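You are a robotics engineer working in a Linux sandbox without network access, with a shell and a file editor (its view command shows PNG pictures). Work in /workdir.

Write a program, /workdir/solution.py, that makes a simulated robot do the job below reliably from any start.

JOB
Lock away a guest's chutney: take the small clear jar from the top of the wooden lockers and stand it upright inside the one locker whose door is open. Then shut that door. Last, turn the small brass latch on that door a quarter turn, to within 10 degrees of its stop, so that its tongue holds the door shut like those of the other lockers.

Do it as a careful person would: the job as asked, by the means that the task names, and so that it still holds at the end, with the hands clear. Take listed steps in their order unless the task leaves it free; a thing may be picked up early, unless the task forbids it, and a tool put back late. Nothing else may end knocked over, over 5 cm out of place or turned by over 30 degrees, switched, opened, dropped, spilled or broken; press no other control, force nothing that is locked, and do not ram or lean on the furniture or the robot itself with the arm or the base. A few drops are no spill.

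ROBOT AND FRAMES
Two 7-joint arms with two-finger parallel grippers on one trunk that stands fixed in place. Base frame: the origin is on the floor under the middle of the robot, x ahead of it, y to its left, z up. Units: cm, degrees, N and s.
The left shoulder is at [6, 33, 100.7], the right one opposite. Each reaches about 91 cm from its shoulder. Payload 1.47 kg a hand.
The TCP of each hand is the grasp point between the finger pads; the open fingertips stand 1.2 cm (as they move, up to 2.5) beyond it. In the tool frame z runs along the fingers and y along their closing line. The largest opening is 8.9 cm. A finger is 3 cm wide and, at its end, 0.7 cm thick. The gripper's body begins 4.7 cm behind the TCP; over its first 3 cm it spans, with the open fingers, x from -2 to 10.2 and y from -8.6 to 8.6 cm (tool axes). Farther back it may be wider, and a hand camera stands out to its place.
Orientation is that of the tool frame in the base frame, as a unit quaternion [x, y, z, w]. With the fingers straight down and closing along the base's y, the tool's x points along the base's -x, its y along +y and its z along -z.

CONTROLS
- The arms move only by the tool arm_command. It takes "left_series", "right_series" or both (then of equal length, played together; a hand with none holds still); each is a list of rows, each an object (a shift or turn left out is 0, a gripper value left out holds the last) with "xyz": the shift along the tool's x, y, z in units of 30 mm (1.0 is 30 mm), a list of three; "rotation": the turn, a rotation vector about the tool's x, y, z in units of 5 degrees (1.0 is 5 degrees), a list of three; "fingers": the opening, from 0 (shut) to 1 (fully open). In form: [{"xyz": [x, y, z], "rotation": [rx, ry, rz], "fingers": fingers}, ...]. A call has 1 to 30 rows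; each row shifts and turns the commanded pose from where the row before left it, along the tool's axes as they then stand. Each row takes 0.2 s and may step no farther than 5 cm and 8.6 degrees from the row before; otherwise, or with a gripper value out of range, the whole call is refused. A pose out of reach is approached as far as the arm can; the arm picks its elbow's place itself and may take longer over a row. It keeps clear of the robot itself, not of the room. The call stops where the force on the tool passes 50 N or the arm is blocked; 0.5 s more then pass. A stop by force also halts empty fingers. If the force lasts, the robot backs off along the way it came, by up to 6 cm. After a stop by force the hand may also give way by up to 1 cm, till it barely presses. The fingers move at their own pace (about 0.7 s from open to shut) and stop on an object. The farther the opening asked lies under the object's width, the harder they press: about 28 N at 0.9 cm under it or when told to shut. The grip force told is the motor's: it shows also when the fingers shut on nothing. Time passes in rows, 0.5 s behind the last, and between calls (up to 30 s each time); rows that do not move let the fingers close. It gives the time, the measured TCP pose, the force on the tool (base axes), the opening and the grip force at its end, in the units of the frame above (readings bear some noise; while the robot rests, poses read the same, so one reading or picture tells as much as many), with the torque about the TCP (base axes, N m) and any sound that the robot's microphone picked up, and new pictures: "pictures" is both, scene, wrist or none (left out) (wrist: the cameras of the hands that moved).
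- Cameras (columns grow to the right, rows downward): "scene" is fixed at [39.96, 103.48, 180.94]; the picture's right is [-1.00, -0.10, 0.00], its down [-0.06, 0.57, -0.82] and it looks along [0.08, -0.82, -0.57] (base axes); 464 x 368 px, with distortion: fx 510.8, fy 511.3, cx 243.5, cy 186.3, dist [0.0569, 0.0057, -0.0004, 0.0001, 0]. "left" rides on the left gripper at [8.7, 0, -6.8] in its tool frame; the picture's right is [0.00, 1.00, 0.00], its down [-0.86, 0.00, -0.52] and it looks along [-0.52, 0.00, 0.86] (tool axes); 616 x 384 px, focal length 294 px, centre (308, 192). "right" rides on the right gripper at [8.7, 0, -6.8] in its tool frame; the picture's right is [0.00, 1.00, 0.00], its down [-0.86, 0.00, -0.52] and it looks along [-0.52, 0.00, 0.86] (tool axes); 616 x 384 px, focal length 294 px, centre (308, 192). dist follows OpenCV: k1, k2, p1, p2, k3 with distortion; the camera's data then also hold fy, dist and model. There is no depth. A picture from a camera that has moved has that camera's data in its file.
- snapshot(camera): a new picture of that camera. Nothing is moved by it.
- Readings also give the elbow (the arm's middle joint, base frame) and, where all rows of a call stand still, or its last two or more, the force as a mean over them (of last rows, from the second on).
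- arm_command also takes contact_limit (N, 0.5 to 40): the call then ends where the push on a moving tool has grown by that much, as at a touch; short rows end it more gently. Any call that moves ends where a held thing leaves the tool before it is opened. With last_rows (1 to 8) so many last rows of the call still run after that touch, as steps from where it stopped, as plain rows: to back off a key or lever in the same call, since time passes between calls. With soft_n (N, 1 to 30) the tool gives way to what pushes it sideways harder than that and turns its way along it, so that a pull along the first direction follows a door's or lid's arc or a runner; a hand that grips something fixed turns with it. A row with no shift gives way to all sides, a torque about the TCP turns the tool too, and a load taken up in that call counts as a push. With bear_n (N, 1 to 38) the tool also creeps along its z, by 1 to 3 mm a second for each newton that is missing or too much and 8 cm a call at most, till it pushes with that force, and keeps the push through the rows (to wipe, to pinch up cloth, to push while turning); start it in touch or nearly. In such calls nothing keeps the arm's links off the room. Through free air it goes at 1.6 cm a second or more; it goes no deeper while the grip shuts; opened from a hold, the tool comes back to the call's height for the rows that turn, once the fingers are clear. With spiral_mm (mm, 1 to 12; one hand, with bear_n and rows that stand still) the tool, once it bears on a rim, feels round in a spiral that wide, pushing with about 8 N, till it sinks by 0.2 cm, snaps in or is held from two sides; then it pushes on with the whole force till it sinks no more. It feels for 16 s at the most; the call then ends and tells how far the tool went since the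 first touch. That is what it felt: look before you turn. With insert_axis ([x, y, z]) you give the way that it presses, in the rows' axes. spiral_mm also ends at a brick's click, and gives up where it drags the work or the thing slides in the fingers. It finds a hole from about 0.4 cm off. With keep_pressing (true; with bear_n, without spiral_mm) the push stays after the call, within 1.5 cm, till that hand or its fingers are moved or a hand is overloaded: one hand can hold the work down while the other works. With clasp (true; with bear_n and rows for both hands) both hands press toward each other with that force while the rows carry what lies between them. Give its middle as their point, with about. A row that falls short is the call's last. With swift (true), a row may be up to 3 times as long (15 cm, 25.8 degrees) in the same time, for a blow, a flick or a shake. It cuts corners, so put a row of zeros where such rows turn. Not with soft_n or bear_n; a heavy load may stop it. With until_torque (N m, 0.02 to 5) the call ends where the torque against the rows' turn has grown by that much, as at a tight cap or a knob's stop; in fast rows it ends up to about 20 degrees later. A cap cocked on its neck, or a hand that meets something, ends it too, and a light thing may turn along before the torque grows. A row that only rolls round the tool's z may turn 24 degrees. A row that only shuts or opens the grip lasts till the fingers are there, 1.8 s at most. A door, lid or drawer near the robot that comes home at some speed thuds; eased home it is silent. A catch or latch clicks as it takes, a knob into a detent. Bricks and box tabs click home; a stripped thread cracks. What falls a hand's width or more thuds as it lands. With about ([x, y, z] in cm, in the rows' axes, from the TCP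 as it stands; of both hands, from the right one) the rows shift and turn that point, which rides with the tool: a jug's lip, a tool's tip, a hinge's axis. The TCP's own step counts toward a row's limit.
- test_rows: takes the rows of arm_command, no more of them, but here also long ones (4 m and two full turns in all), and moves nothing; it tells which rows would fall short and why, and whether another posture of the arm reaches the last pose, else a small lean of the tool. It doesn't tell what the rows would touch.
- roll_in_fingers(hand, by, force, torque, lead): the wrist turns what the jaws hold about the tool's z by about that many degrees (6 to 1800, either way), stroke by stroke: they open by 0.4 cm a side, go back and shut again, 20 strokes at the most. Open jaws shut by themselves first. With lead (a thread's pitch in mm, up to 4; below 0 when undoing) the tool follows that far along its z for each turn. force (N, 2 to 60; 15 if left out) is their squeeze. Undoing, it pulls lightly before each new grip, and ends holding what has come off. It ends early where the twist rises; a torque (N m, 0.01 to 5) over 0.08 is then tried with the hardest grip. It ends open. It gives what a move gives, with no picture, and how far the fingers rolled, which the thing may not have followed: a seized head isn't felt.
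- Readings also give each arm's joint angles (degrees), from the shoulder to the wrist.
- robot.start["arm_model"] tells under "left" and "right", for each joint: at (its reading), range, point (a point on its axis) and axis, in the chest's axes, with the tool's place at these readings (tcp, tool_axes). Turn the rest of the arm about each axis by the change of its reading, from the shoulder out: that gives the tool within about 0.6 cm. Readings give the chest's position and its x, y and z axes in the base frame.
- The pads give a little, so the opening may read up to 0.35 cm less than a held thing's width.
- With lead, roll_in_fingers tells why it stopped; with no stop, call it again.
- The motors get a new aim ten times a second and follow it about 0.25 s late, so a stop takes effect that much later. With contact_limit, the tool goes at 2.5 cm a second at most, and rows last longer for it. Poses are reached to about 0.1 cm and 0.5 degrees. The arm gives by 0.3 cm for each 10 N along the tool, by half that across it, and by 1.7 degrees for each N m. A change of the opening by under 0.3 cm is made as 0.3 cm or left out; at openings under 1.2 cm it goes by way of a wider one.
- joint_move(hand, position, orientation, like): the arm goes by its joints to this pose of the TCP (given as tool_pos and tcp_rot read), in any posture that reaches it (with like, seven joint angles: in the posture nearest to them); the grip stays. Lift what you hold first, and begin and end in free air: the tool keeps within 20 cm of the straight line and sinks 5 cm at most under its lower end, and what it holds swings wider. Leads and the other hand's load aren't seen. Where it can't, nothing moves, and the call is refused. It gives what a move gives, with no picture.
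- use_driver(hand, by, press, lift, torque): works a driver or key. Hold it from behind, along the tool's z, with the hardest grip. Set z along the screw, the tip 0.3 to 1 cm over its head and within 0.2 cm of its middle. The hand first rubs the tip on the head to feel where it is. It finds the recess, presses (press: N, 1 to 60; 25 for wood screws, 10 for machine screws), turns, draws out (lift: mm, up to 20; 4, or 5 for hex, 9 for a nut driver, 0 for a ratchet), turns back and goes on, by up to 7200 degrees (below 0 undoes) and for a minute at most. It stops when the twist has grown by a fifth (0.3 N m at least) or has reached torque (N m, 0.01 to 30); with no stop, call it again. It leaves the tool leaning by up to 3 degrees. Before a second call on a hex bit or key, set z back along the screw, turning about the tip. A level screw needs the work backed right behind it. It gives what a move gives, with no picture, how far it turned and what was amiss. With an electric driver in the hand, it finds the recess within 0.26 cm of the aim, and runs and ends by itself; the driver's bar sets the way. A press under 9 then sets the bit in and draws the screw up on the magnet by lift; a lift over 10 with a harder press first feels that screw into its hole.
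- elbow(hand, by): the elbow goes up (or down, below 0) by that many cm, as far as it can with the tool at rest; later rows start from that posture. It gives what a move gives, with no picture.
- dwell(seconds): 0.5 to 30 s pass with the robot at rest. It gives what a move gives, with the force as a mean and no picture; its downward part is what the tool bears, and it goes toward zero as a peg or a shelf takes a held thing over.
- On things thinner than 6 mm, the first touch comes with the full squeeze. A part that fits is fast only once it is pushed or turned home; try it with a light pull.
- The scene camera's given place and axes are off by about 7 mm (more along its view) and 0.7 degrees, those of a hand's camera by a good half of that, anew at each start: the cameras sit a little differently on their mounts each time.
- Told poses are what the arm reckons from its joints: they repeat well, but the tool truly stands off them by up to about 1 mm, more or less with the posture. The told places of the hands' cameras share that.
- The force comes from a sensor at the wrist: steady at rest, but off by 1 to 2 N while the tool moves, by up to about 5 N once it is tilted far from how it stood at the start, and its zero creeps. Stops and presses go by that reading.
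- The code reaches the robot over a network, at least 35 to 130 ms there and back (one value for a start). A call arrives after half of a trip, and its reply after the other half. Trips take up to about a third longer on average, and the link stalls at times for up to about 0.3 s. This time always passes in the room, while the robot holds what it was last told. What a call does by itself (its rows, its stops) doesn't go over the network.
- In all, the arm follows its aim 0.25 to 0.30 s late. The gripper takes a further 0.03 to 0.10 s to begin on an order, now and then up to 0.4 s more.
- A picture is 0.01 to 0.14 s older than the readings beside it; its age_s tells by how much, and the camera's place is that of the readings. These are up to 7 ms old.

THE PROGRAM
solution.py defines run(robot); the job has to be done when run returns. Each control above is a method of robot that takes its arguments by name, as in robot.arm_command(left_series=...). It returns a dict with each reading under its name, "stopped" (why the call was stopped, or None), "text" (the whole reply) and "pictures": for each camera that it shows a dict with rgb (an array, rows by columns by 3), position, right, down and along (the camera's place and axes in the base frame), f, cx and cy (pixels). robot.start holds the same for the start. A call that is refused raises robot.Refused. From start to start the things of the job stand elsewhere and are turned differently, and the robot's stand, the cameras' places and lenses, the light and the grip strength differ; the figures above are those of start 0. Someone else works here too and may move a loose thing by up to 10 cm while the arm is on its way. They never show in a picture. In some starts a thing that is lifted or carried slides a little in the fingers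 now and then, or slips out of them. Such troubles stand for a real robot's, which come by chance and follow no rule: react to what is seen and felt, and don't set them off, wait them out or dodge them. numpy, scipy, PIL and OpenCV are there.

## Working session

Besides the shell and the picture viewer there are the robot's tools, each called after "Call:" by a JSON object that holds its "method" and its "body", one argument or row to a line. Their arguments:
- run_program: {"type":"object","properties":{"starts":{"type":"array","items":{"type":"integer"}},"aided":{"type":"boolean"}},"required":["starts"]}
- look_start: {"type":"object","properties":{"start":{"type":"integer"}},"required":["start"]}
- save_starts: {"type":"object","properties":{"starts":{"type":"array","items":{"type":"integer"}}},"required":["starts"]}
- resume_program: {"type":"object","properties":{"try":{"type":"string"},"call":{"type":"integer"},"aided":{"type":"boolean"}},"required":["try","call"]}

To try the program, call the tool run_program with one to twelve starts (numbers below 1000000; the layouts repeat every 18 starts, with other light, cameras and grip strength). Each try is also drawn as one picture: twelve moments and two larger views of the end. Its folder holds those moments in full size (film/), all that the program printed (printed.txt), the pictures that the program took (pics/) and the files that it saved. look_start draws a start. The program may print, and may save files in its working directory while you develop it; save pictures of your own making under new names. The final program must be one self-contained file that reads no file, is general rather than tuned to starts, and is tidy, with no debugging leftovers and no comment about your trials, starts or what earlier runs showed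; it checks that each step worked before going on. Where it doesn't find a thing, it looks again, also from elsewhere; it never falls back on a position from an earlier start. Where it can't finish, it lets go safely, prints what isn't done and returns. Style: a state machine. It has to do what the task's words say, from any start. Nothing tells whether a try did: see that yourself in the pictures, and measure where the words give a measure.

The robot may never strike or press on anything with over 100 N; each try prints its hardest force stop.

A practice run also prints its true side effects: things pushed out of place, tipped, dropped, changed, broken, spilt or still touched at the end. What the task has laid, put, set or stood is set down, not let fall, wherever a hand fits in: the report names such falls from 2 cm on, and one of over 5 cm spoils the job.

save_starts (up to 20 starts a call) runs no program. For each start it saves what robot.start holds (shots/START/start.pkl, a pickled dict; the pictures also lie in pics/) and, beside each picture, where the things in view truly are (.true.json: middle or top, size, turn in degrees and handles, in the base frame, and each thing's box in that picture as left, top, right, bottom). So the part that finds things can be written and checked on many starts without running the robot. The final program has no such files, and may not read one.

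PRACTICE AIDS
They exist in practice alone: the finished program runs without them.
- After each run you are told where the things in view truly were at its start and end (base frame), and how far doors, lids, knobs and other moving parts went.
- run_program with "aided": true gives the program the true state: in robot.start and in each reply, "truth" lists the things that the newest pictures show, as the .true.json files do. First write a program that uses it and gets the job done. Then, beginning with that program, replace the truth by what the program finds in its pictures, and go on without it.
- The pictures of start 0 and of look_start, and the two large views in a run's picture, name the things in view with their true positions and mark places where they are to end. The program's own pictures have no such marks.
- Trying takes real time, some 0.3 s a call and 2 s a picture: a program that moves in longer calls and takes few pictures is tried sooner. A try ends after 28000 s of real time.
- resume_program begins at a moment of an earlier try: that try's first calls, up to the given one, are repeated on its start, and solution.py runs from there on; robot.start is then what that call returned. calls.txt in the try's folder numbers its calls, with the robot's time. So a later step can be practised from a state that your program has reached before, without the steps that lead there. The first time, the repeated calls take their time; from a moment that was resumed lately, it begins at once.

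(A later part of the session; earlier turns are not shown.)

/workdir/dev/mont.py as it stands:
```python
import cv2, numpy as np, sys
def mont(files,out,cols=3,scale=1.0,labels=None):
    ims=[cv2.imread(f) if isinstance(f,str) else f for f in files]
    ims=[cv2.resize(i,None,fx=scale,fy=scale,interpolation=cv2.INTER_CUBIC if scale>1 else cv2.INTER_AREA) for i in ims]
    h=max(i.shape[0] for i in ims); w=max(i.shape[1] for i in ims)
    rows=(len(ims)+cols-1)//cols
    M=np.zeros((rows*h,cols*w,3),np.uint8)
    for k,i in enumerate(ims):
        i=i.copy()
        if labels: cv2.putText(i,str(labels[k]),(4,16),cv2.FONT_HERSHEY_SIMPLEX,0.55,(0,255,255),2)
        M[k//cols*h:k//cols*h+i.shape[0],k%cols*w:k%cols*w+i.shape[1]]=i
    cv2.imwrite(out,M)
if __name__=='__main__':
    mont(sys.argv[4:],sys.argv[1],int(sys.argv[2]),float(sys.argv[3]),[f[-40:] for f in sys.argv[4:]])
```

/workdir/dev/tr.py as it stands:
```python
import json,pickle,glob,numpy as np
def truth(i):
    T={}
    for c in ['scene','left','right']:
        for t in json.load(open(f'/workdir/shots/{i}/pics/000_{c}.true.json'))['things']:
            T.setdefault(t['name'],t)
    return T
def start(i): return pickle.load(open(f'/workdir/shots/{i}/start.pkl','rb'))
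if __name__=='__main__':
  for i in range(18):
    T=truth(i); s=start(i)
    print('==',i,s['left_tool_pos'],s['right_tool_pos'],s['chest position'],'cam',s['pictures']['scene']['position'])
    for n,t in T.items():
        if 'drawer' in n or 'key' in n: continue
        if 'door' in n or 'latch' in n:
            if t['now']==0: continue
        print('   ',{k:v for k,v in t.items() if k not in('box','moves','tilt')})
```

View /workdir/dev/m_left0.png

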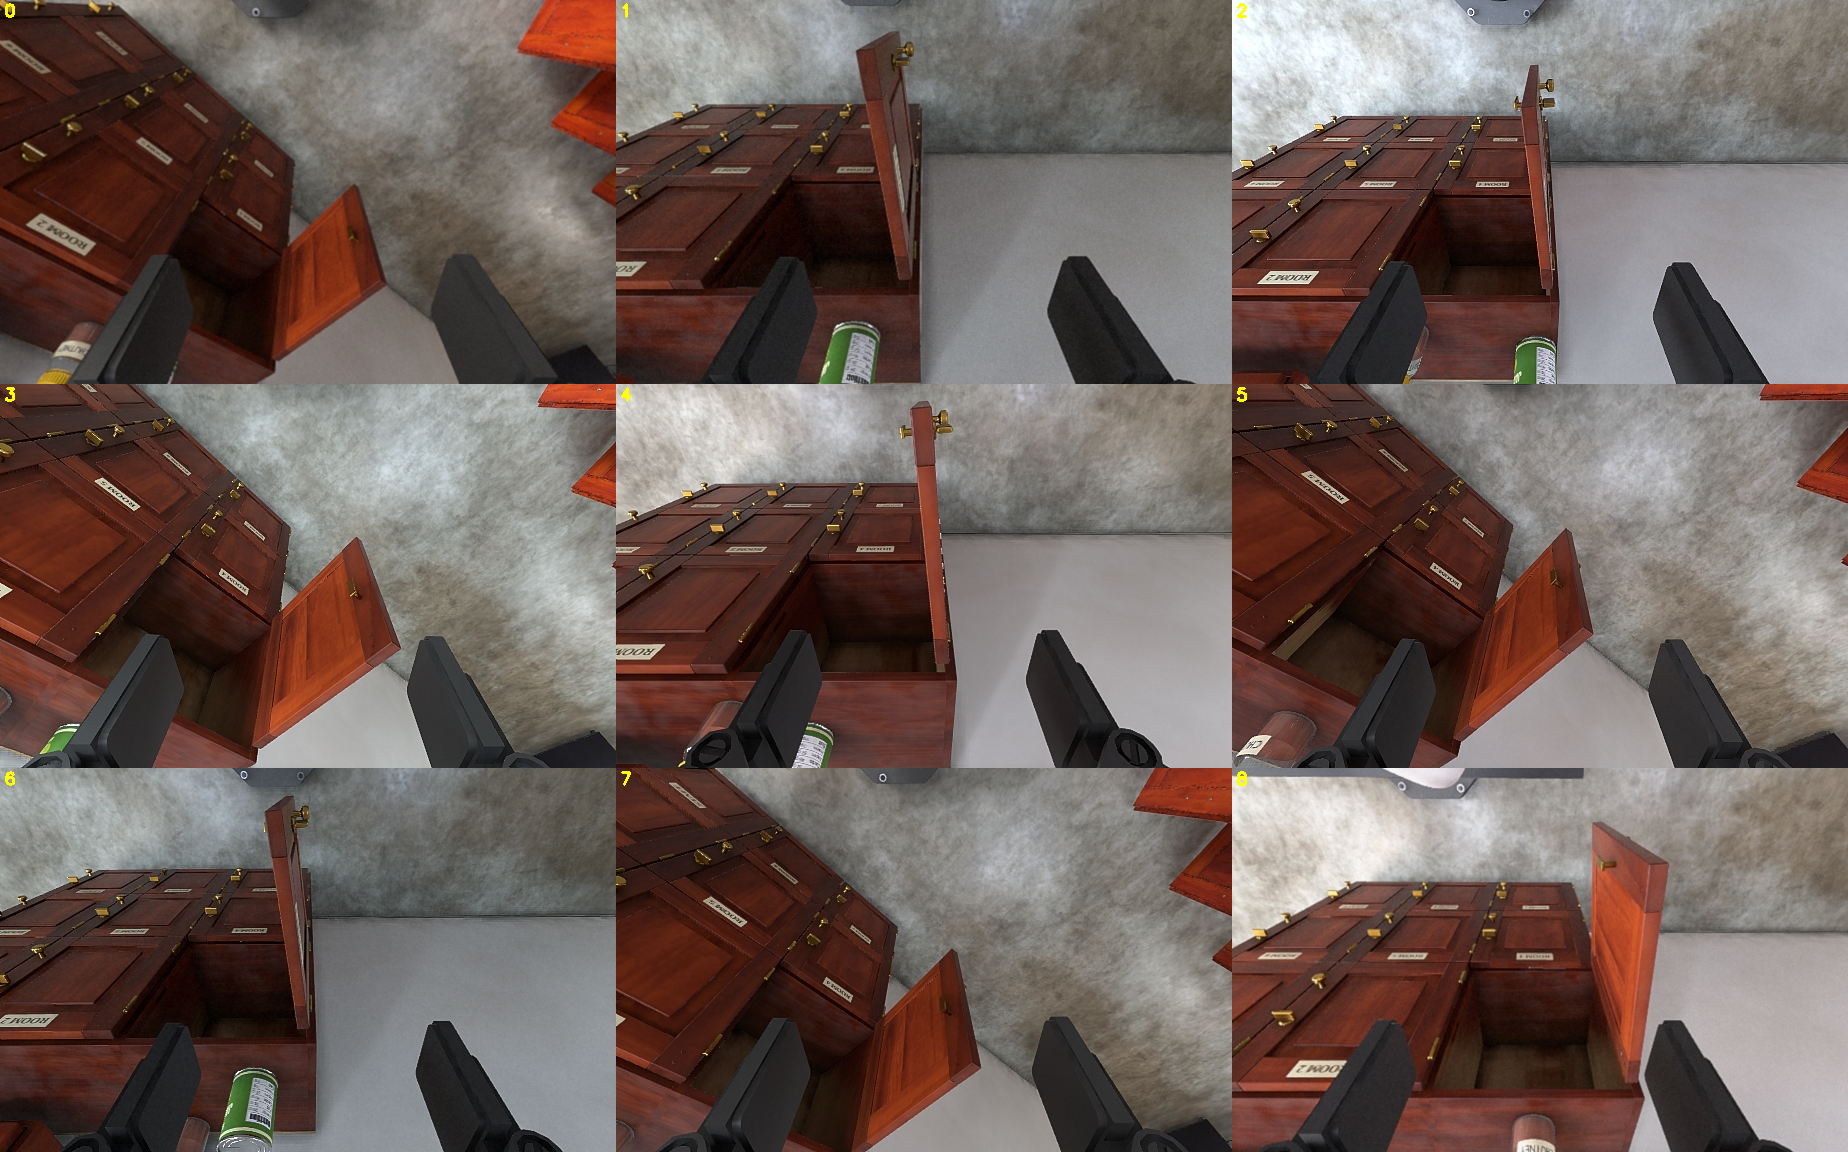

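Call:
{"method": "look_start", "body": {
  "start": 12
}}

```text
time: 0.0
left_tool_pos: [38.72, -5.97, 124.01]
left_tcp_rot: [0.0, 1.0, 0.0, 0.0]
left_contact_force: [0.0, 0.0, 0.0]
left_torque: [0.0, 0.0, 0.0]
left_opening: 8.87
left_grasp_force: 0.1
left_joint angles: [49.9, 26.1, 0.1, 33.6, 0.0, 120.3, -130.0]
left_elbow: [17.3, 19.49, 124.7]
right_tool_pos: [15.27, -60.87, 124.02]
right_tcp_rot: [0.0, 1.0, 0.0, 0.0]
right_contact_force: [0.0, 0.0, 0.0]
right_torque: [0.0, 0.0, 0.0]
right_opening: 8.87
right_grasp_force: 0.1
right_joint angles: [-70.2, -25.0, -0.9, 94.6, -0.4, 110.4, 108.9]
right_elbow: [3.3, -25.82, 129.51]
chest position: [0.0, -0.01, 100.68]
chest axes: [[1.0, -0.0002, 0.0], [0.0002, 1.0, 0.0], [0.0, 0.0, 1.0]]
pictures: runs/002_start12/pics/000_scene.png, runs/002_start12/pics/000_right.png, runs/002_start12/pics/000_left.png
```

```bash
cd /workdir; python3 dev/mont.py dev/a.png 2 1.4 runs/002_start12/pics/000_scene.png runs/002_start12/pics/000_right.png runs/002_start12/pics/000_left.png shots/12/pics/000_left.png; python3 - <<'E'
import sys; sys.path.insert(0,'dev')
from tr import *
for i in (8,1,9):
  for n,t in truth(i).items(): print(i,{k:v for k,v in t.items() if k not in('box','moves','tilt')})
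E
```

```text
8 {'name': 'chutney jar', 'centre': [60.7, 38.4, 110.5], 'size': [6.2, 6.2, 9.8], 'yaw': -104.0, 'foot_top_z': [105.6, 115.4]}
8 {'name': 'room one locker', 'top': [66.8, 38.0, 73.6], 'size': [20.0, 24.0], 'yaw': 0.0}
8 {'name': 'room one locker door', 'centre': [37.5, 50.7, 88.8], 'handles': [[24.9, 52.6, 82.5]], 'axis': [0.0, 0.0, -1.0], 'pivot': [52.2, 53.0, 73.0], 'now': 85.0, 'shut_open': [0.0, 95.0]}
8 {'name': 'room one locker latch', 'centre': [25.5, 50.3, 92.3], 'handles': [[25.4, 52.2, 92.6]], 'axis': [0.09, -1.0, 0.0], 'pivot': [25.5, 50.6, 92.6], 'now': 90.0, 'shut_open': [0.0, 90.0]}
8 {'name': 'room three drawer', 'centre': [69.1, -0.7, 131.7], 'handles': [[62.3, -0.7, 131.4]], 'axis': [-1.0, 0.0, 0.0], 'now': 0.0, 'shut_open': [0.0, 8.9]}
8 {'name': 'room two locker latch', 'centre': [52.6, -4.1, 92.6], 'handles': [[50.7, -3.8, 92.6]], 'axis': [1.0, 0.0, 0.0], 'pivot': [52.3, -3.8, 92.6], 'now': 0.0, 'shut_open': [0.0, 90.0]}
8 {'name': 'room seven drawer', 'centre': [69.1, -0.7, 114.3], 'handles': [[62.3, -0.7, 114.0]], 'axis': [-1.0, 0.0, 0.0], 'now': 0.0, 'shut_open': [0.0, 8.9]}
8 {'name': 'room one drawer', 'centre': [69.1, -0.7, 140.4], 'handles': [[62.3, -0.7, 140.1]], 'axis': [-1.0, 0.0, 0.0], 'now': 0.0, 'shut_open': [0.0, 8.9]}
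8 {'name': 'room two locker door', 'centre': [53.2, 8.2, 88.8], 'handles': [[50.2, -4.2, 82.5]], 'axis': [0.0, 0.0, -1.0], 'pivot': [52.2, 23.0, 73.0], 'now': 0.0, 'shut_open': [0.0, 95.0]}
8 {'name': 'room six drawer', 'centre': [69.1, -20.9, 123.0], 'handles': [[62.3, -20.9, 122.7]], 'axis': [-1.0, 0.0, 0.0], 'now': 0.0, 'shut_open': [0.0, 8.9]}
8 {'name': 'room four drawer', 'centre': [69.1, -20.9, 131.7], 'handles': [[62.3, -20.9, 131.4]], 'axis': [-1.0, 0.0, 0.0], 'now': 0.0, 'shut_open': [0.0, 8.9]}
8 {'name': 'room eight drawer', 'centre': [69.1, -20.9, 114.3], 'handles': [[62.3, -20.9, 114.0]], 'axis': [-1.0, 0.0, 0.0], 'now': 0.0, 'shut_open': [0.0, 8.9]}
1 {'name': 'chutney jar', 'centre': [79.8, -6.7, 110.5], 'size': [6.2, 6.2, 9.8], 'yaw': 20.0, 'foot_top_z': [105.6, 115.4]}
1 {'name': 'room one locker', 'top': [71.8, 3.0, 73.6], 'size': [20.0, 24.0], 'yaw': 0.0}
1 {'name': 'room one locker door', 'centre': [42.5, 15.7, 88.8], 'handles': [[29.9, 17.6, 82.5]], 'axis': [0.0, 0.0, -1.0], 'pivot': [57.2, 18.0, 73.0], 'now': 85.0, 'shut_open': [0.0, 95.0]}
1 {'name': 'room one locker latch', 'centre': [30.5, 15.3, 92.3], 'handles': [[30.4, 17.2, 92.6]], 'axis': [0.09, -1.0, 0.0], 'pivot': [30.5, 15.6, 92.6], 'now': 90.0, 'shut_open': [0.0, 90.0]}
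1 {'name': 'jackfruit tin', 'centre': [68.4, 9.0, 111.1], 'size': [7.2, 7.2, 11.0], 'yaw': 0.0, 'foot_top_z': [105.6, 116.6]}
1 {'name': 'room two locker door', 'centre': [58.2, -26.8, 88.8], 'handles': [[55.2, -39.2, 82.5]], 'axis': [0.0, 0.0, -1.0], 'pivot': [57.2, -12.0, 73.0], 'now': 0.0, 'shut_open': [0.0, 95.0]}
1 {'name': 'room five drawer', 'centre': [74.1, -35.7, 123.0], 'handles': [[67.3, -35.7, 122.7]], 'axis': [-1.0, 0.0, 0.0], 'now': 0.0, 'shut_open': [0.0, 8.9]}
1 {'name': 'room three drawer', 'centre': [74.1, -35.7, 131.7], 'handles': [[67.3, -35.7, 131.4]], 'axis': [-1.0, 0.0, 0.0], 'now': 0.0, 'shut_open': [0.0, 8.9]}
1 {'name': 'room seven drawer', 'centre': [74.1, -35.7, 114.3], 'handles': [[67.3, -35.7, 114.0]], 'axis': [-1.0, 0.0, 0.0], 'now': 0.0, 'shut_open': [0.0, 8.9]}
9 {'name': 'chutney jar', 'centre': [70.1, 21.3, 110.5], 'size': [6.2, 6.2, 9.8], 'yaw': 159.0, 'foot_top_z': [105.6, 115.4]}
9 {'name': 'room one locker', 'top': [71.8, 38.0, 73.6], 'size': [20.0, 24.0], 'yaw': 0.0}
9 {'name': 'room one locker door', 'centre': [42.5, 50.7, 88.8], 'handles': [[29.9, 52.6, 82.5]], 'axis': [0.0, 0.0, -1.0], 'pivot': [57.2, 53.0, 73.0], 'now': 85.0, 'shut_open': [0.0, 95.0]}
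9 {'name': 'room one locker latch', 'centre': [30.5, 50.3, 92.3], 'handles': [[30.4, 52.2, 92.6]], 'axis': [0.09, -1.0, 0.0], 'pivot': [30.5, 50.6, 92.6], 'now': 90.0, 'shut_open': [0.0, 90.0]}
9 {'name': 'room three locker latch', 'centre': [57.6, -34.1, 92.6], 'handles': [[55.7, -33.8, 92.6]], 'axis': [1.0, 0.0, 0.0], 'pivot': [57.3, -33.8, 92.6], 'now': 0.0, 'shut_open': [0.0, 90.0]}
9 {'name': 'jackfruit tin', 'centre': [64.5, 44.0, 111.1], 'size': [7.2, 7.2, 11.0], 'yaw': 0.0, 'foot_top_z': [105.6, 116.6]}
9 {'name': 'room six drawer', 'centre': [74.1, -20.9, 123.0], 'handles': [[67.3, -20.9, 122.7]], 'axis': [-1.0, 0.0, 0.0], 'now': 0.0, 'shut_open': [0.0, 8.9]}
9 {'name': 'room four drawer', 'centre': [74.1, -20.9, 131.7], 'handles': [[67.3, -20.9, 131.4]], 'axis': [-1.0, 0.0, 0.0], 'now': 0.0, 'shut_open': [0.0, 8.9]}
```

View /workdir/dev/a.png

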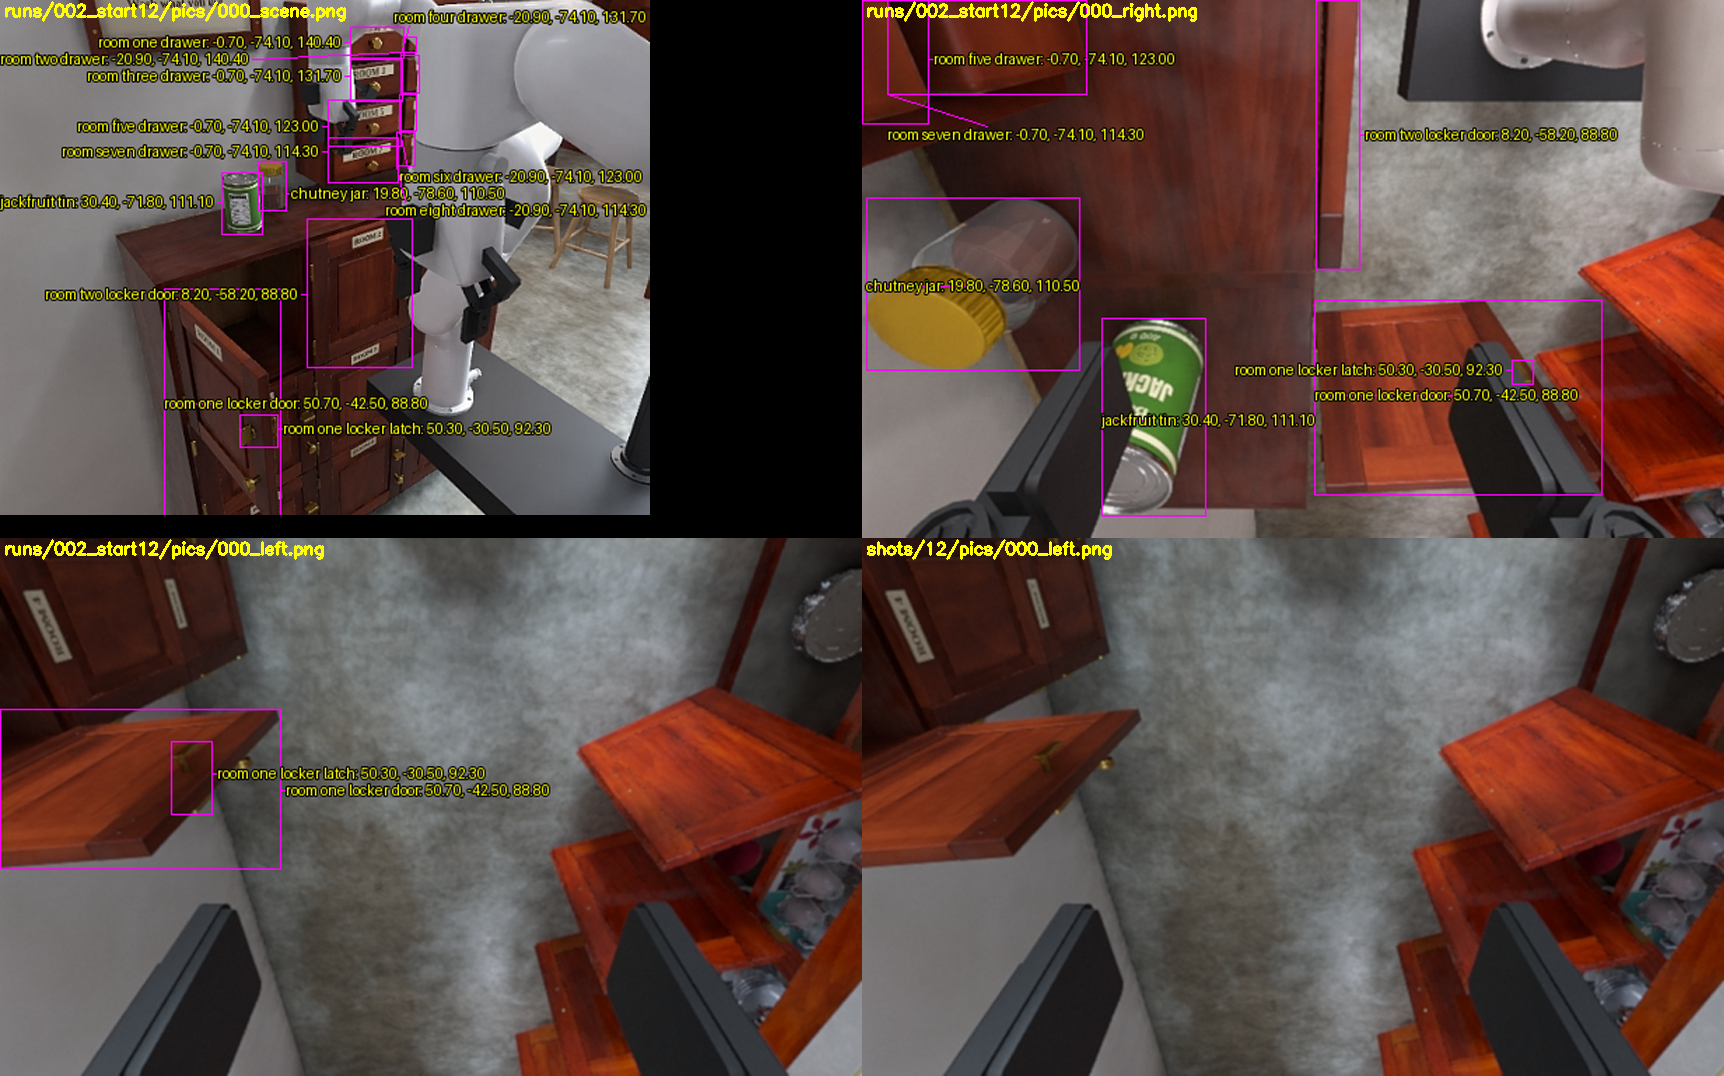

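```bash
cd /workdir; python3 - <<'E'
import sys; sys.path.insert(0,'dev')
from mont import mont
import cv2
def crop(i,c,x0,y0,x1,y1,s):
    im=cv2.imread(f'shots/{i}/pics/000_{c}.png')[y0:y1,x0:x1]
    return cv2.resize(im,None,fx=s,fy=s,interpolation=cv2.INTER_CUBIC)
mont([crop(12,'scene',250,0,450,260,2.2),crop(6,'scene',220,0,420,260,2.2),crop(14,'scene',200,0,400,260,2.2),crop(5,'scene',240,0,440,260,2.2),
crop(4,'left',260,0,360,120,4.4),crop(2,'left',0,130,100,250,4.4),crop(13,'scene',220,230,320,350,4.4),crop(8,'scene',200,0,400,260,2.2)],'dev/a.png',4)
E
```

```text
(no output)
```

View /workdir/dev/a.png

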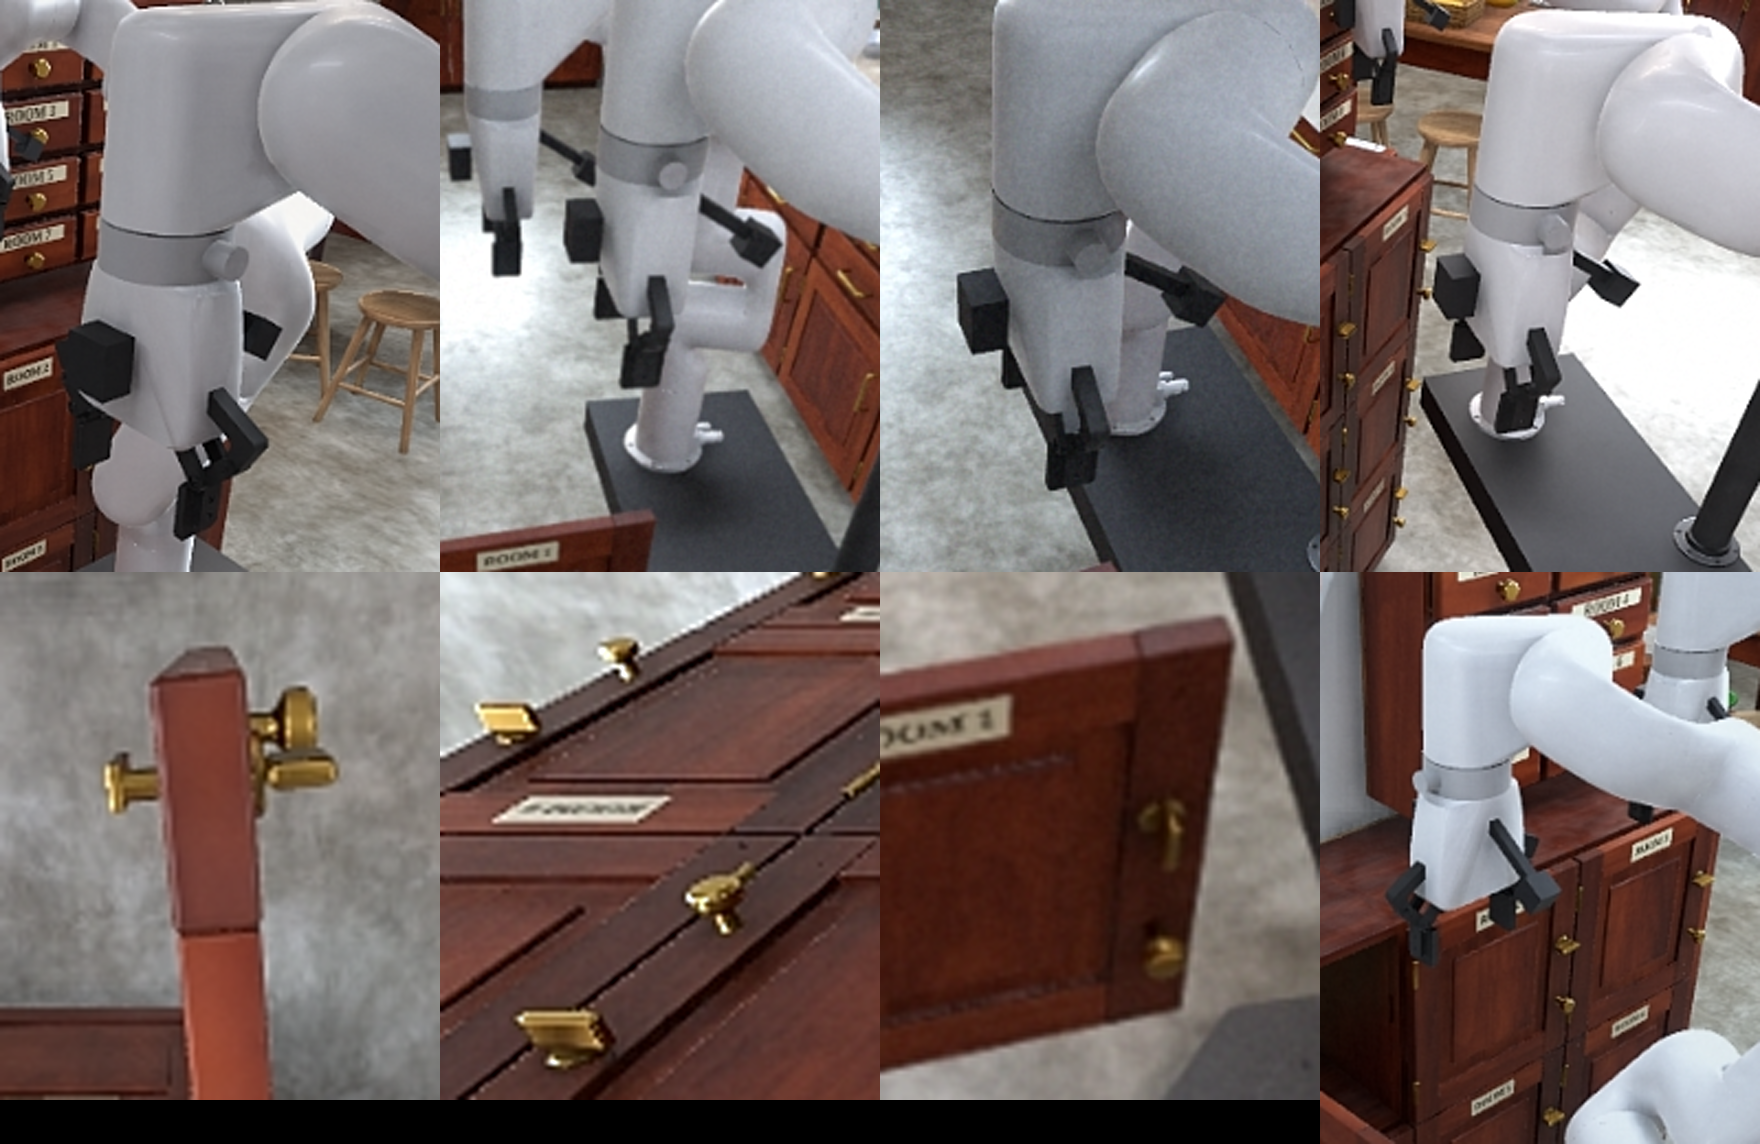

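```bash
cd /workdir; cat > dev/kin.py <<'E'
import numpy as np, cv2
from scipy.spatial.transform import Rotation as Rot
def unit(v): v=np.asarray(v,float); return v/np.linalg.norm(v)
def rotm(axis,deg): return cv2.Rodrigues(unit(axis)*np.radians(deg))[0]
class Arm:
    def __init__(s,start,side):
        m=start['arm_model'][side]; s.side=side
        C=np.array(start['chest axes'],float).T; c=np.array(start['chest position'],float)
        s.q0=np.array(m['at'],float); s.lim=np.array(m['range'],float)
        s.P=np.array(m['point'])@C.T+c; s.A=np.array([unit(a) for a in m['axis']])@C.T
        s.tcp=C@np.array(m['tcp'])+c; s.R0=Rot.from_matrix(C@np.array(m['tool_axes']).T).as_matrix()
    def frames(s,q):
        R=np.eye(3);t=np.zeros(3);out=[];P=[];A=[]
        for i in range(7):
            P.append(R@s.P[i]+t);A.append(R@s.A[i])
            r=cv2.Rodrigues(s.A[i]*np.radians(q[i]-s.q0[i]))[0]
            t=R@(s.P[i]-r@s.P[i])+t;R=R@r;out.append((R,t))
        return out,np.array(P),np.array(A)
    def fk(s,q):
        f,P,A=s.frames(q);R,t=f[-1]
        return R@s.tcp+t,R@s.R0
    def ik(s,p,Rg,q,it=100):
        q=np.array(q,float)
        for _ in range(it):
            f,P,A=s.frames(q);R,t=f[-1];x=R@s.tcp+t
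            e=np.r_[p-x,30*Rot.from_matrix(Rg@(R@s.R0).T).as_rotvec()]
            if np.linalg.norm(e)<0.01: return q
            J=np.vstack([np.cross(A,x-P).T,30*A.T])
            d=J.T@np.linalg.solve(J@J.T+4*np.eye(6),e)
            d*=min(1,0.3/np.abs(d).max())
            q=np.clip(q+np.degrees(d),s.lim[:,0]+2,s.lim[:,1]-2)
        return None
def project(cam,P):
    P=np.atleast_2d(P)-np.array(cam['position'])
    z=P@np.array(cam['along']);x=P@np.array(cam['right'])/z;y=P@np.array(cam['down'])/z
    if cam.get('dist') is not None:
        k1,k2,p1,p2,k3=cam['dist'];r=x*x+y*y;g=1+k1*r+k2*r*r+k3*r**3
        x,y=x*g+2*p1*x*y+p2*(r+2*x*x),y*g+p1*(r+2*y*y)+2*p2*x*y
    return np.c_[cam['f']*x+cam['cx'],cam.get('fy',cam['f'])*y+cam['cy']],z
def ray(cam,u,v):
    x=(u-cam['cx'])/cam['f'];y=(v-cam['cy'])/cam.get('fy',cam['f'])
    if cam.get('dist') is not None:
        x,y=cv2.undistortPoints(np.array([[[x,y]]],float),np.eye(3),np.array(cam['dist'],float))[0,0]
    return unit(x*np.array(cam['right'])+y*np.array(cam['down'])+np.array(cam['along']))
def frame(z,x):
    z=unit(z);x=unit(np.array(x,float)-np.dot(x,z)*z);return np.c_[x,np.cross(z,x),z]
E
python3 - <<'E'
import sys; sys.path.insert(0,'dev')
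from kin import *; from tr import *
np.set_printoptions(precision=2,suppress=True)
for i in (0,5):
  s=start(i)
  for side in ('left','right'):
    a=Arm(s,side); f,P,A=a.frames(np.zeros(7)); print(side); print(P,A,a.fk(np.zeros(7)))
for i in range(18):
    s=start(i); print(i,[(c,{k:v for k,v in s['pictures'][c].items() if k in('f','cx','cy','dist','model')},s['pictures'][c]['rgb'].shape) for c in ('left','scene')])
E
```

```text
left
[[  6.    32.99 100.71]
 [  6.    32.99 100.71]
 [  6.    32.98 130.01]
 [ 11.25  32.99 130.01]
 [  3.5   32.99 164.25]
 [  3.5   32.99 164.25]
 [ -4.1   32.99 173.95]] [[ 0.  0. -1.]
 [ 0.  1.  0.]
 [-0.  0. -1.]
 [ 0.  1.  0.]
 [ 0. -0. -1.]
 [ 0.  1.  0.]
 [-0. -0. -1.]] (array([ -4.1 ,  32.98, 188.93]), array([[-1., -0.,  0.],
       [ 0., -1.,  0.],
       [ 0.,  0.,  1.]]))
right
[[  6.   -33.01 100.71]
 [  6.   -33.01 100.71]
 [  6.   -33.01 130.01]
 [ 11.26 -33.01 130.01]
 [  3.51 -33.01 164.25]
 [  3.51 -33.01 164.25]
 [ -4.09 -33.01 173.95]] [[ 0.  0.  1.]
 [-0.  1.  0.]
 [ 0.  0.  1.]
 [-0.  1. -0.]
 [-0.  0.  1.]
 [-0.  1.  0.]
 [ 0. -0.  1.]] (array([ -4.1 , -33.01, 188.93]), array([[-1.,  0.,  0.],
       [-0., -1., -0.],
       [ 0., -0.,  1.]]))
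left
[[  5.98  33.   100.71]
 [  5.98  33.   100.71]
 [  5.98  33.   130.01]
 [ 11.22  33.   130.01]
 [  3.47  33.   164.26]
 [  3.47  33.   164.26]
 [ -4.12  33.   173.96]] [[ 0.  0. -1.]
 [-0.  1.  0.]
 [ 0. -0. -1.]
 [-0.  1. -0.]
 [ 0. -0. -1.]
 [-0.  1. -0.]
 [ 0. -0. -1.]] (array([ -4.11,  32.99, 188.94]), array([[-1.,  0., -0.],
       [-0., -1.,  0.],
       [-0.,  0.,  1.]]))
right
[[  6.   -33.   100.71]
 [  6.   -33.   100.71]
 [  6.   -33.   130.01]
 [ 11.25 -32.99 130.01]
 [  3.5  -33.   164.26]
 [  3.5  -33.   164.26]
 [ -4.1  -33.   173.96]] [[ 0.  0.  1.]
 [-0.  1.  0.]
 [-0.  0.  1.]
 [-0.  1.  0.]
 [ 0. -0.  1.]
 [-0.  1.  0.]
 [-0. -0.  1.]] (array([ -4.11, -32.99, 188.94]), array([[-1.,  0., -0.],
       [-0., -1., -0.],
       [-0., -0.,  1.]]))
0 [('left', {'f': 293.7, 'cx': 308.0, 'cy': 192.0}, (384, 616, 3)), ('scene', {'f': 510.8, 'cx': 243.5, 'cy': 186.3, 'dist': array([ 0.06,  0.01, -0.  ,  0.  ,  0.  ]), 'model': 'radial'}, (368, 464, 3))]
1 [('left', {'f': 293.7, 'cx': 308.0, 'cy': 192.0}, (384, 616, 3)), ('scene', {'f': 514.6, 'cx': 243.5, 'cy': 186.3, 'dist': array([ 0.06,  0.01, -0.  ,  0.  ,  0.  ]), 'model': 'radial'}, (368, 464, 3))]
2 [('left', {'f': 293.7, 'cx': 308.0, 'cy': 192.0}, (384, 616, 3)), ('scene', {'f': 429.0, 'cx': 243.5, 'cy': 186.3, 'dist': array([ 0.06,  0.01, -0.  ,  0.  ,  0.  ]), 'model': 'radial'}, (368, 464, 3))]
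3 [('left', {'f': 293.7, 'cx': 308.0, 'cy': 192.0}, (384, 616, 3)), ('scene', {'f': 514.6, 'cx': 243.5, 'cy': 186.3, 'dist': array([ 0.06,  0.01, -0.  ,  0.  ,  0.  ]), 'model': 'radial'}, (368, 464, 3))]
4 [('left', {'f': 293.7, 'cx': 308.0, 'cy': 192.0}, (384, 616, 3)), ('scene', {'f': 514.6, 'cx': 243.5, 'cy': 186.3, 'dist': array([ 0.06,  0.01, -0.  ,  0.  ,  0.  ]), 'model': 'radial'}, (368, 464, 3))]
5 [('left', {'f': 293.7, 'cx': 308.0, 'cy': 192.0}, (384, 616, 3)), ('scene', {'f': 379.0, 'cx': 243.5, 'cy': 186.3, 'dist': array([ 0.06,  0.01, -0.  ,  0.  ,  0.  ]), 'model': 'radial'}, (368, 464, 3))]
6 [('left', {'f': 293.7, 'cx': 308.0, 'cy': 192.0}, (384, 616, 3)), ('scene', {'f': 383.4, 'cx': 243.5, 'cy': 186.3, 'dist': array([ 0.06,  0.01, -0.  ,  0.  ,  0.  ]), 'model': 'radial'}, (368, 464, 3))]
7 [('left', {'f': 293.7, 'cx': 308.0, 'cy': 192.0}, (384, 616, 3)), ('scene', {'f': 354.1, 'cx': 243.5, 'cy': 186.3, 'dist': array([ 0.06,  0.01, -0.  ,  0.  ,  0.  ]), 'model': 'radial'}, (368, 464, 3))]
8 [('left', {'f': 293.7, 'cx': 308.0, 'cy': 192.0}, (384, 616, 3)), ('scene', {'f': 514.6, 'cx': 243.5, 'cy': 186.3, 'dist': array([ 0.06,  0.01, -0.  ,  0.  ,  0.  ]), 'model': 'radial'}, (368, 464, 3))]
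9 [('left', {'f': 293.7, 'cx': 308.0, 'cy': 192.0}, (384, 616, 3)), ('scene', {'f': 489.2, 'cx': 243.5, 'cy': 186.3, 'dist': array([ 0.06,  0.01, -0.  ,  0.  ,  0.  ]), 'model': 'radial'}, (368, 464, 3))]
10 [('left', {'f': 293.7, 'cx': 308.0, 'cy': 192.0}, (384, 616, 3)), ('scene', {'f': 417.5, 'cx': 243.5, 'cy': 186.3, 'dist': array([ 0.06,  0.01, -0.  ,  0.  ,  0.  ]), 'model': 'radial'}, (368, 464, 3))]
11 [('left', {'f': 293.7, 'cx': 308.0, 'cy': 192.0}, (384, 616, 3)), ('scene', {'f': 462.0, 'cx': 243.5, 'cy': 186.3, 'dist': array([ 0.06,  0.01, -0.  ,  0.  ,  0.  ]), 'model': 'radial'}, (368, 464, 3))]
12 [('left', {'f': 293.7, 'cx': 308.0, 'cy': 192.0}, (384, 616, 3)), ('scene', {'f': 388.9, 'cx': 243.5, 'cy': 186.3, 'dist': array([ 0.06,  0.01, -0.  ,  0.  ,  0.  ]), 'model': 'radial'}, (368, 464, 3))]
13 [('left', {'f': 293.7, 'cx': 308.0, 'cy': 192.0}, (384, 616, 3)), ('scene', {'f': 445.9, 'cx': 243.5, 'cy': 186.3, 'dist': array([ 0.06,  0.01, -0.  ,  0.  ,  0.  ]), 'model': 'radial'}, (368, 464, 3))]
14 [('left', {'f': 293.7, 'cx': 308.0, 'cy': 192.0}, (384, 616, 3)), ('scene', {'f': 454.2, 'cx': 243.5, 'cy': 186.3, 'dist': array([ 0.06,  0.01, -0.  ,  0.  ,  0.  ]), 'model': 'radial'}, (368, 464, 3))]
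15 [('left', {'f': 293.7, 'cx': 308.0, 'cy': 192.0}, (384, 616, 3)), ('scene', {'f': 505.8, 'cx': 243.5, 'cy': 186.3, 'dist': array([ 0.06,  0.01, -0.  ,  0.  ,  0.  ]), 'model': 'radial'}, (368, 464, 3))]
16 [('left', {'f': 293.7, 'cx': 308.0, 'cy': 192.0}, (384, 616, 3)), ('scene', {'f': 423.9, 'cx': 243.5, 'cy': 186.3, 'dist': array([ 0.06,  0.01, -0.  ,  0.  ,  0.  ]), 'model': 'radial'}, (368, 464, 3))]
17 [('left', {'f': 293.7, 'cx': 308.0, 'cy': 192.0}, (384, 616, 3)), ('scene', {'f': 372.9, 'cx': 243.5, 'cy': 186.3, 'dist': array([ 0.06,  0.01, -0.  ,  0.  ,  0.  ]), 'model': 'radial'}, (368, 464, 3))]
```

```bash
cd /workdir; cat > dev/head.py <<'E'
import pickle
CAMP=np.array([8.7,0,-6.8]); CAMR=np.array([[0,1,0],[-0.856,0,-0.517],[-0.517,0,0.856]]).T
def look_pose(c,target,up=(0,0,1)):
    al=unit(np.array(target,float)-c); rt=unit(np.cross(al,up)); dn=np.cross(al,rt)
    R=Rot.from_matrix(np.c_[rt,dn,al]@CAMR.T).as_matrix()
    return np.array(c)-R@CAMP,R
LOG=[]
class X:
    def __init__(s,robot):
        s.r=robot;s.last=robot.start;s.arms={h:Arm(robot.start,h) for h in('left','right')}
    def rec(s,tag,r):
        LOG.append((tag,r));
        if 'left_tool_pos' in r: s.last=r
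        pickle.dump(LOG,open('log.pkl','wb'));return r
    def q(s,h): return np.array(s.last[h+'_joint angles'])
    def jm(s,h,p,R,seed=None,show=False):
        q=s.arms[h].ik(p,R,s.q(h) if seed is None else seed,300)
        if q is None: print('no ik',h,p)
        kw={} if q is None else {'like':[float(x) for x in q]}
        try:
            r=s.r.joint_move(hand=h,position=[float(x) for x in p],orientation=[float(x) for x in Rot.from_matrix(R).as_quat()],**kw)
        except s.r.Refused as e:
            print('refused',h,np.round(p,1),e);return False
        s.rec('jm',r); print('jm',h,np.round(p,1),'want',None if q is None else np.round(q,1),'got',s.q(h),r['time'],r['stopped'],'fkerr',np.round(s.arms[h].fk(s.q(h))[0]-r[h+'_tool_pos'],2))
        if show: print(r['text'])
        return True
    def snap(s,c,tag):
        r=s.r.snapshot(camera=c); LOG.append((tag,dict(r,state=s.last))); pickle.dump(LOG,open('log.pkl','wb')); return r
E
cat > dev/ex1.py <<'E'
def run(robot):
    x=X(robot)
    down=frame([0,0,-1],[-1,0,0])
    x.jm('left',[34,12,126],down,show=True)
    p,R=look_pose(np.array([34.,-26,138]),[34,12,132])
    x.jm('right',p,R)
    r=x.snap('right','h0'); print(r['text'], r.keys())
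    for a in (45,90,135,180):
        x.jm('left',[34,12,126],down@rotm([0,0,1],-a)); x.snap('right','h%d'%a)
    r=x.rec('ac',robot.arm_command(left_series=[{'fingers':0}]));print(r['text'])
    x.snap('right','h180c')
    x.jm('left',[34,12,126],down@rotm([0,0,1],-90)); x.snap('right','h90c')
    x.snap('left','own_c')
    r=robot.test_rows(left_series=[{'xyz':[-5,0,0]},{'xyz':[0,20,0]},{'xyz':[0,-40,0]}]);print(r)
    r=x.rec('el',robot.elbow(hand='left',by=-5));print(r['text'])
    r=x.rec('ac',robot.arm_command(left_series=[{'xyz':[0,0,-0.5]}]*4));print(r['text'])
    r=x.rec('ac',robot.arm_command(left_series=[{'xyz':[0,0,0]}]*14));print(r['text'])
    x.snap('scene','sc')
    # look about the room
    for yaw in (0,45,90,135):
        d=np.array([np.cos(np.radians(yaw)),np.sin(np.radians(yaw)),0]); c=np.array([6,33,150.])+d*22
        p,R=look_pose(c,c+d*50+[0,0,-35])
        x.jm('left',p,R); x.snap('left','room%d'%yaw)
E
cat dev/kin.py dev/head.py dev/ex1.py > solution.py
```

```text
(no output)
```

Call:
{"method": "run_program", "body": {
  "starts": [1],
  "aided": true
}}

```text
start 1: the program ran to its end; ended at 21 s after 29 calls; force stops 0; side effects: none; picture: runs/003_start1/film.png
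truly, at the start (base frame, cm): chutney jar middle [79.8, -6.7, 110.5], turned 20.0 degrees; room one locker top [71.8, 3.0, 73.6], turned 0.0 degrees; room one locker door middle [42.5, 15.7, 88.8], turned to 85.0 degrees (shut 0.0, open 95.0); room one locker latch middle [30.5, 15.3, 92.3], turned to 90.0 degrees (shut 0.0, open 90.0); jackfruit tin middle [68.4, 9.0, 111.1], turned 0.0 degrees; room two locker door middle [58.2, -26.8, 88.8], turned to 0.0 degrees (shut 0.0, open 95.0); room five drawer middle [74.1, -35.7, 123.0], slid to 0.0 (shut 0.0, open 8.9); room three drawer middle [74.1, -35.7, 131.7], slid to 0.0 (shut 0.0, open 8.9); room seven drawer middle [74.1, -35.7, 114.3], slid to 0.0 (shut 0.0, open 8.9)
truly, at the end (base frame, cm): chutney jar middle [79.8, -6.7, 110.5], turned 20.0 degrees; room one locker top [71.8, 3.0, 73.6], turned 0.0 degrees; room one locker door middle [42.5, 15.7, 88.8], turned to 85.0 degrees (shut 0.0, open 95.0); room one locker latch middle [30.5, 15.3, 92.3], turned to 90.0 degrees (shut 0.0, open 90.0); jackfruit tin middle [68.4, 9.0, 111.1], turned 0.0 degrees; room two locker door middle [58.2, -26.8, 88.8], turned to 0.0 degrees (shut 0.0, open 95.0); room five drawer middle [74.1, -35.7, 123.0], slid to 0.0 (shut 0.0, open 8.9); room three drawer middle [74.1, -35.7, 131.7], slid to 0.0 (shut 0.0, open 8.9); room seven drawer middle [74.1, -35.7, 114.3], slid to 0.0 (shut 0.0, open 8.9)
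truly, parts that move: room one locker door turns from 0 (shut) to 95 (open) degrees: 85 at the start, 85 to 85 on the way, 85 at the end; room one locker latch turns from 0 (shut) to 90 (open) degrees: 90 at the start, 90 to 90 on the way, 90 at the end; room two locker door turns from 0 (shut) to 95 (open) degrees: 0 at the start, 0 to 0 on the way, 0 at the end; room five drawer slides from 0 (shut) to 89 (open) mm: 0 at the start, 0 to 0 on the way, 0 at the end; room three drawer slides from 0 (shut) to 89 (open) mm: 0 at the start, 0 to 0 on the way, 0 at the end; room seven drawer slides from 0 (shut) to 89 (open) mm: 0 at the start, 0 to 0 on the way, 0 at the end
.001]
left_contact_force: [0.1, -0.3, 0.1]
left_torque: [0.04, 0.0, 0.01]
left_opening: 0.0
left_grasp_force: 23.1
left_joint angles: [136.6, -39.0, -48.6, 76.9, -35.6, 125.6, -17.4]
left_elbow: [20.21, 41.02, 125.61]
right_tool_pos: [36.82, -13.35, 123.99]
right_tcp_rot: [0.0, 1.0, 0.0, 0.0]
right_contact_force: [0.2, 0.0, 0.2]
right_torque: [0.0, 0.01, 0.0]
right_opening: 8.88
right_grasp_force: 0.0
right_joint angles: [58.4, -13.3, -20.1, 83.7, -4.8, 108.7, -142.7]
right_elbow: [6.49, -35.59, 130.3]
chest position: [0.0, 0.0, 100.7]
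chest axes: [[1.0, -0.0001, -0.0001], [0.0001, 1.0, 0.0001], [0.0001, -0.0001, 1.0]]
time: 16.8
left_tool_pos: [34.02, 12.03, 132.02]
left_tcp_rot: [0.708, -0.707, 0.0, -0.001]
left_contact_force: [0.2, 0.0, -0.2]
left_torque: [0.01, 0.02, 0.0]
left_opening: 0.0
left_grasp_force: 23.3
left_joint angles: [150.1, -26.6, -63.4, 52.1, -34.5, 135.1, -26.5]
left_elbow: [17.91, 34.39, 128.0]
right_tool_pos: [36.82, -13.33, 123.98]
right_tcp_rot: [0.0, 1.0, 0.0, 0.0]
right_contact_force: [0.2, 0.3, 0.1]
right_torque: [-0.03, 0.03, 0.0]
right_opening: 8.88
right_grasp_force: 0.1
right_joint angles: [58.4, -13.2, -20.1, 83.7, -4.7, 108.8, -142.8]
right_elbow: [6.51, -35.61, 130.4]
left joints allow a turn about the tool's z of: [160.0, -220.0]
chest position: [-0.01, 0.01, 100.7]
chest axes: [[1.0, 0.0, 0.0], [0.0, 1.0, 0.0], [0.0, 0.0, 1.0]]
time: 20.1
left_tool_pos: [33.99, 12.01, 132.01]
left_tcp_rot: [-0.707, 0.707, 0.0, 0.001]
left_contact_force: [0.0, 0.0, 0.1]
left_mean force: [0.02, -0.01, -0.02]
left_torque: [-0.01, 0.0, 0.0]
left_opening: 0.0
left_grasp_force: 22.4
left_joint angles: [150.1, -26.6, -63.3, 52.2, -34.6, 135.1, -26.6]
left_elbow: [17.91, 34.39, 128.0]
right_tool_pos: [36.82, -13.34, 123.98]
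right_tcp_rot: [0.0, 1.0, 0.0, 0.0]
right_contact_force: [0.1, 0.2, 0.0]
right_mean force: [0.06, 0.18, 0.12]
right_torque: [-0.02, 0.02, 0.0]
right_opening: 8.88
right_grasp_force: 0.1
right_joint angles: [58.4, -13.3, -20.1, 83.7, -4.7, 108.7, -142.8]
right_elbow: [6.51, -35.59, 130.3]
left joints allow a turn about the tool's z of: [160.0, -220.0]
chest position: [-0.01, 0.01, 100.7]
chest axes: [[1.0, 0.0, 0.0], [0.0, 1.0, 0.0], [0.0, 0.0, 1.0]]
refused left [ 34.2  33.  140.9] it found no way there; nothing moved
refused left [ 25.9  52.9 140.9] it found no way there; nothing moved
refused left [  6.   61.2 140.9] it found no way there; nothing moved
refused left [-13.9  52.9 140.9] it found no way there; nothing moved
```

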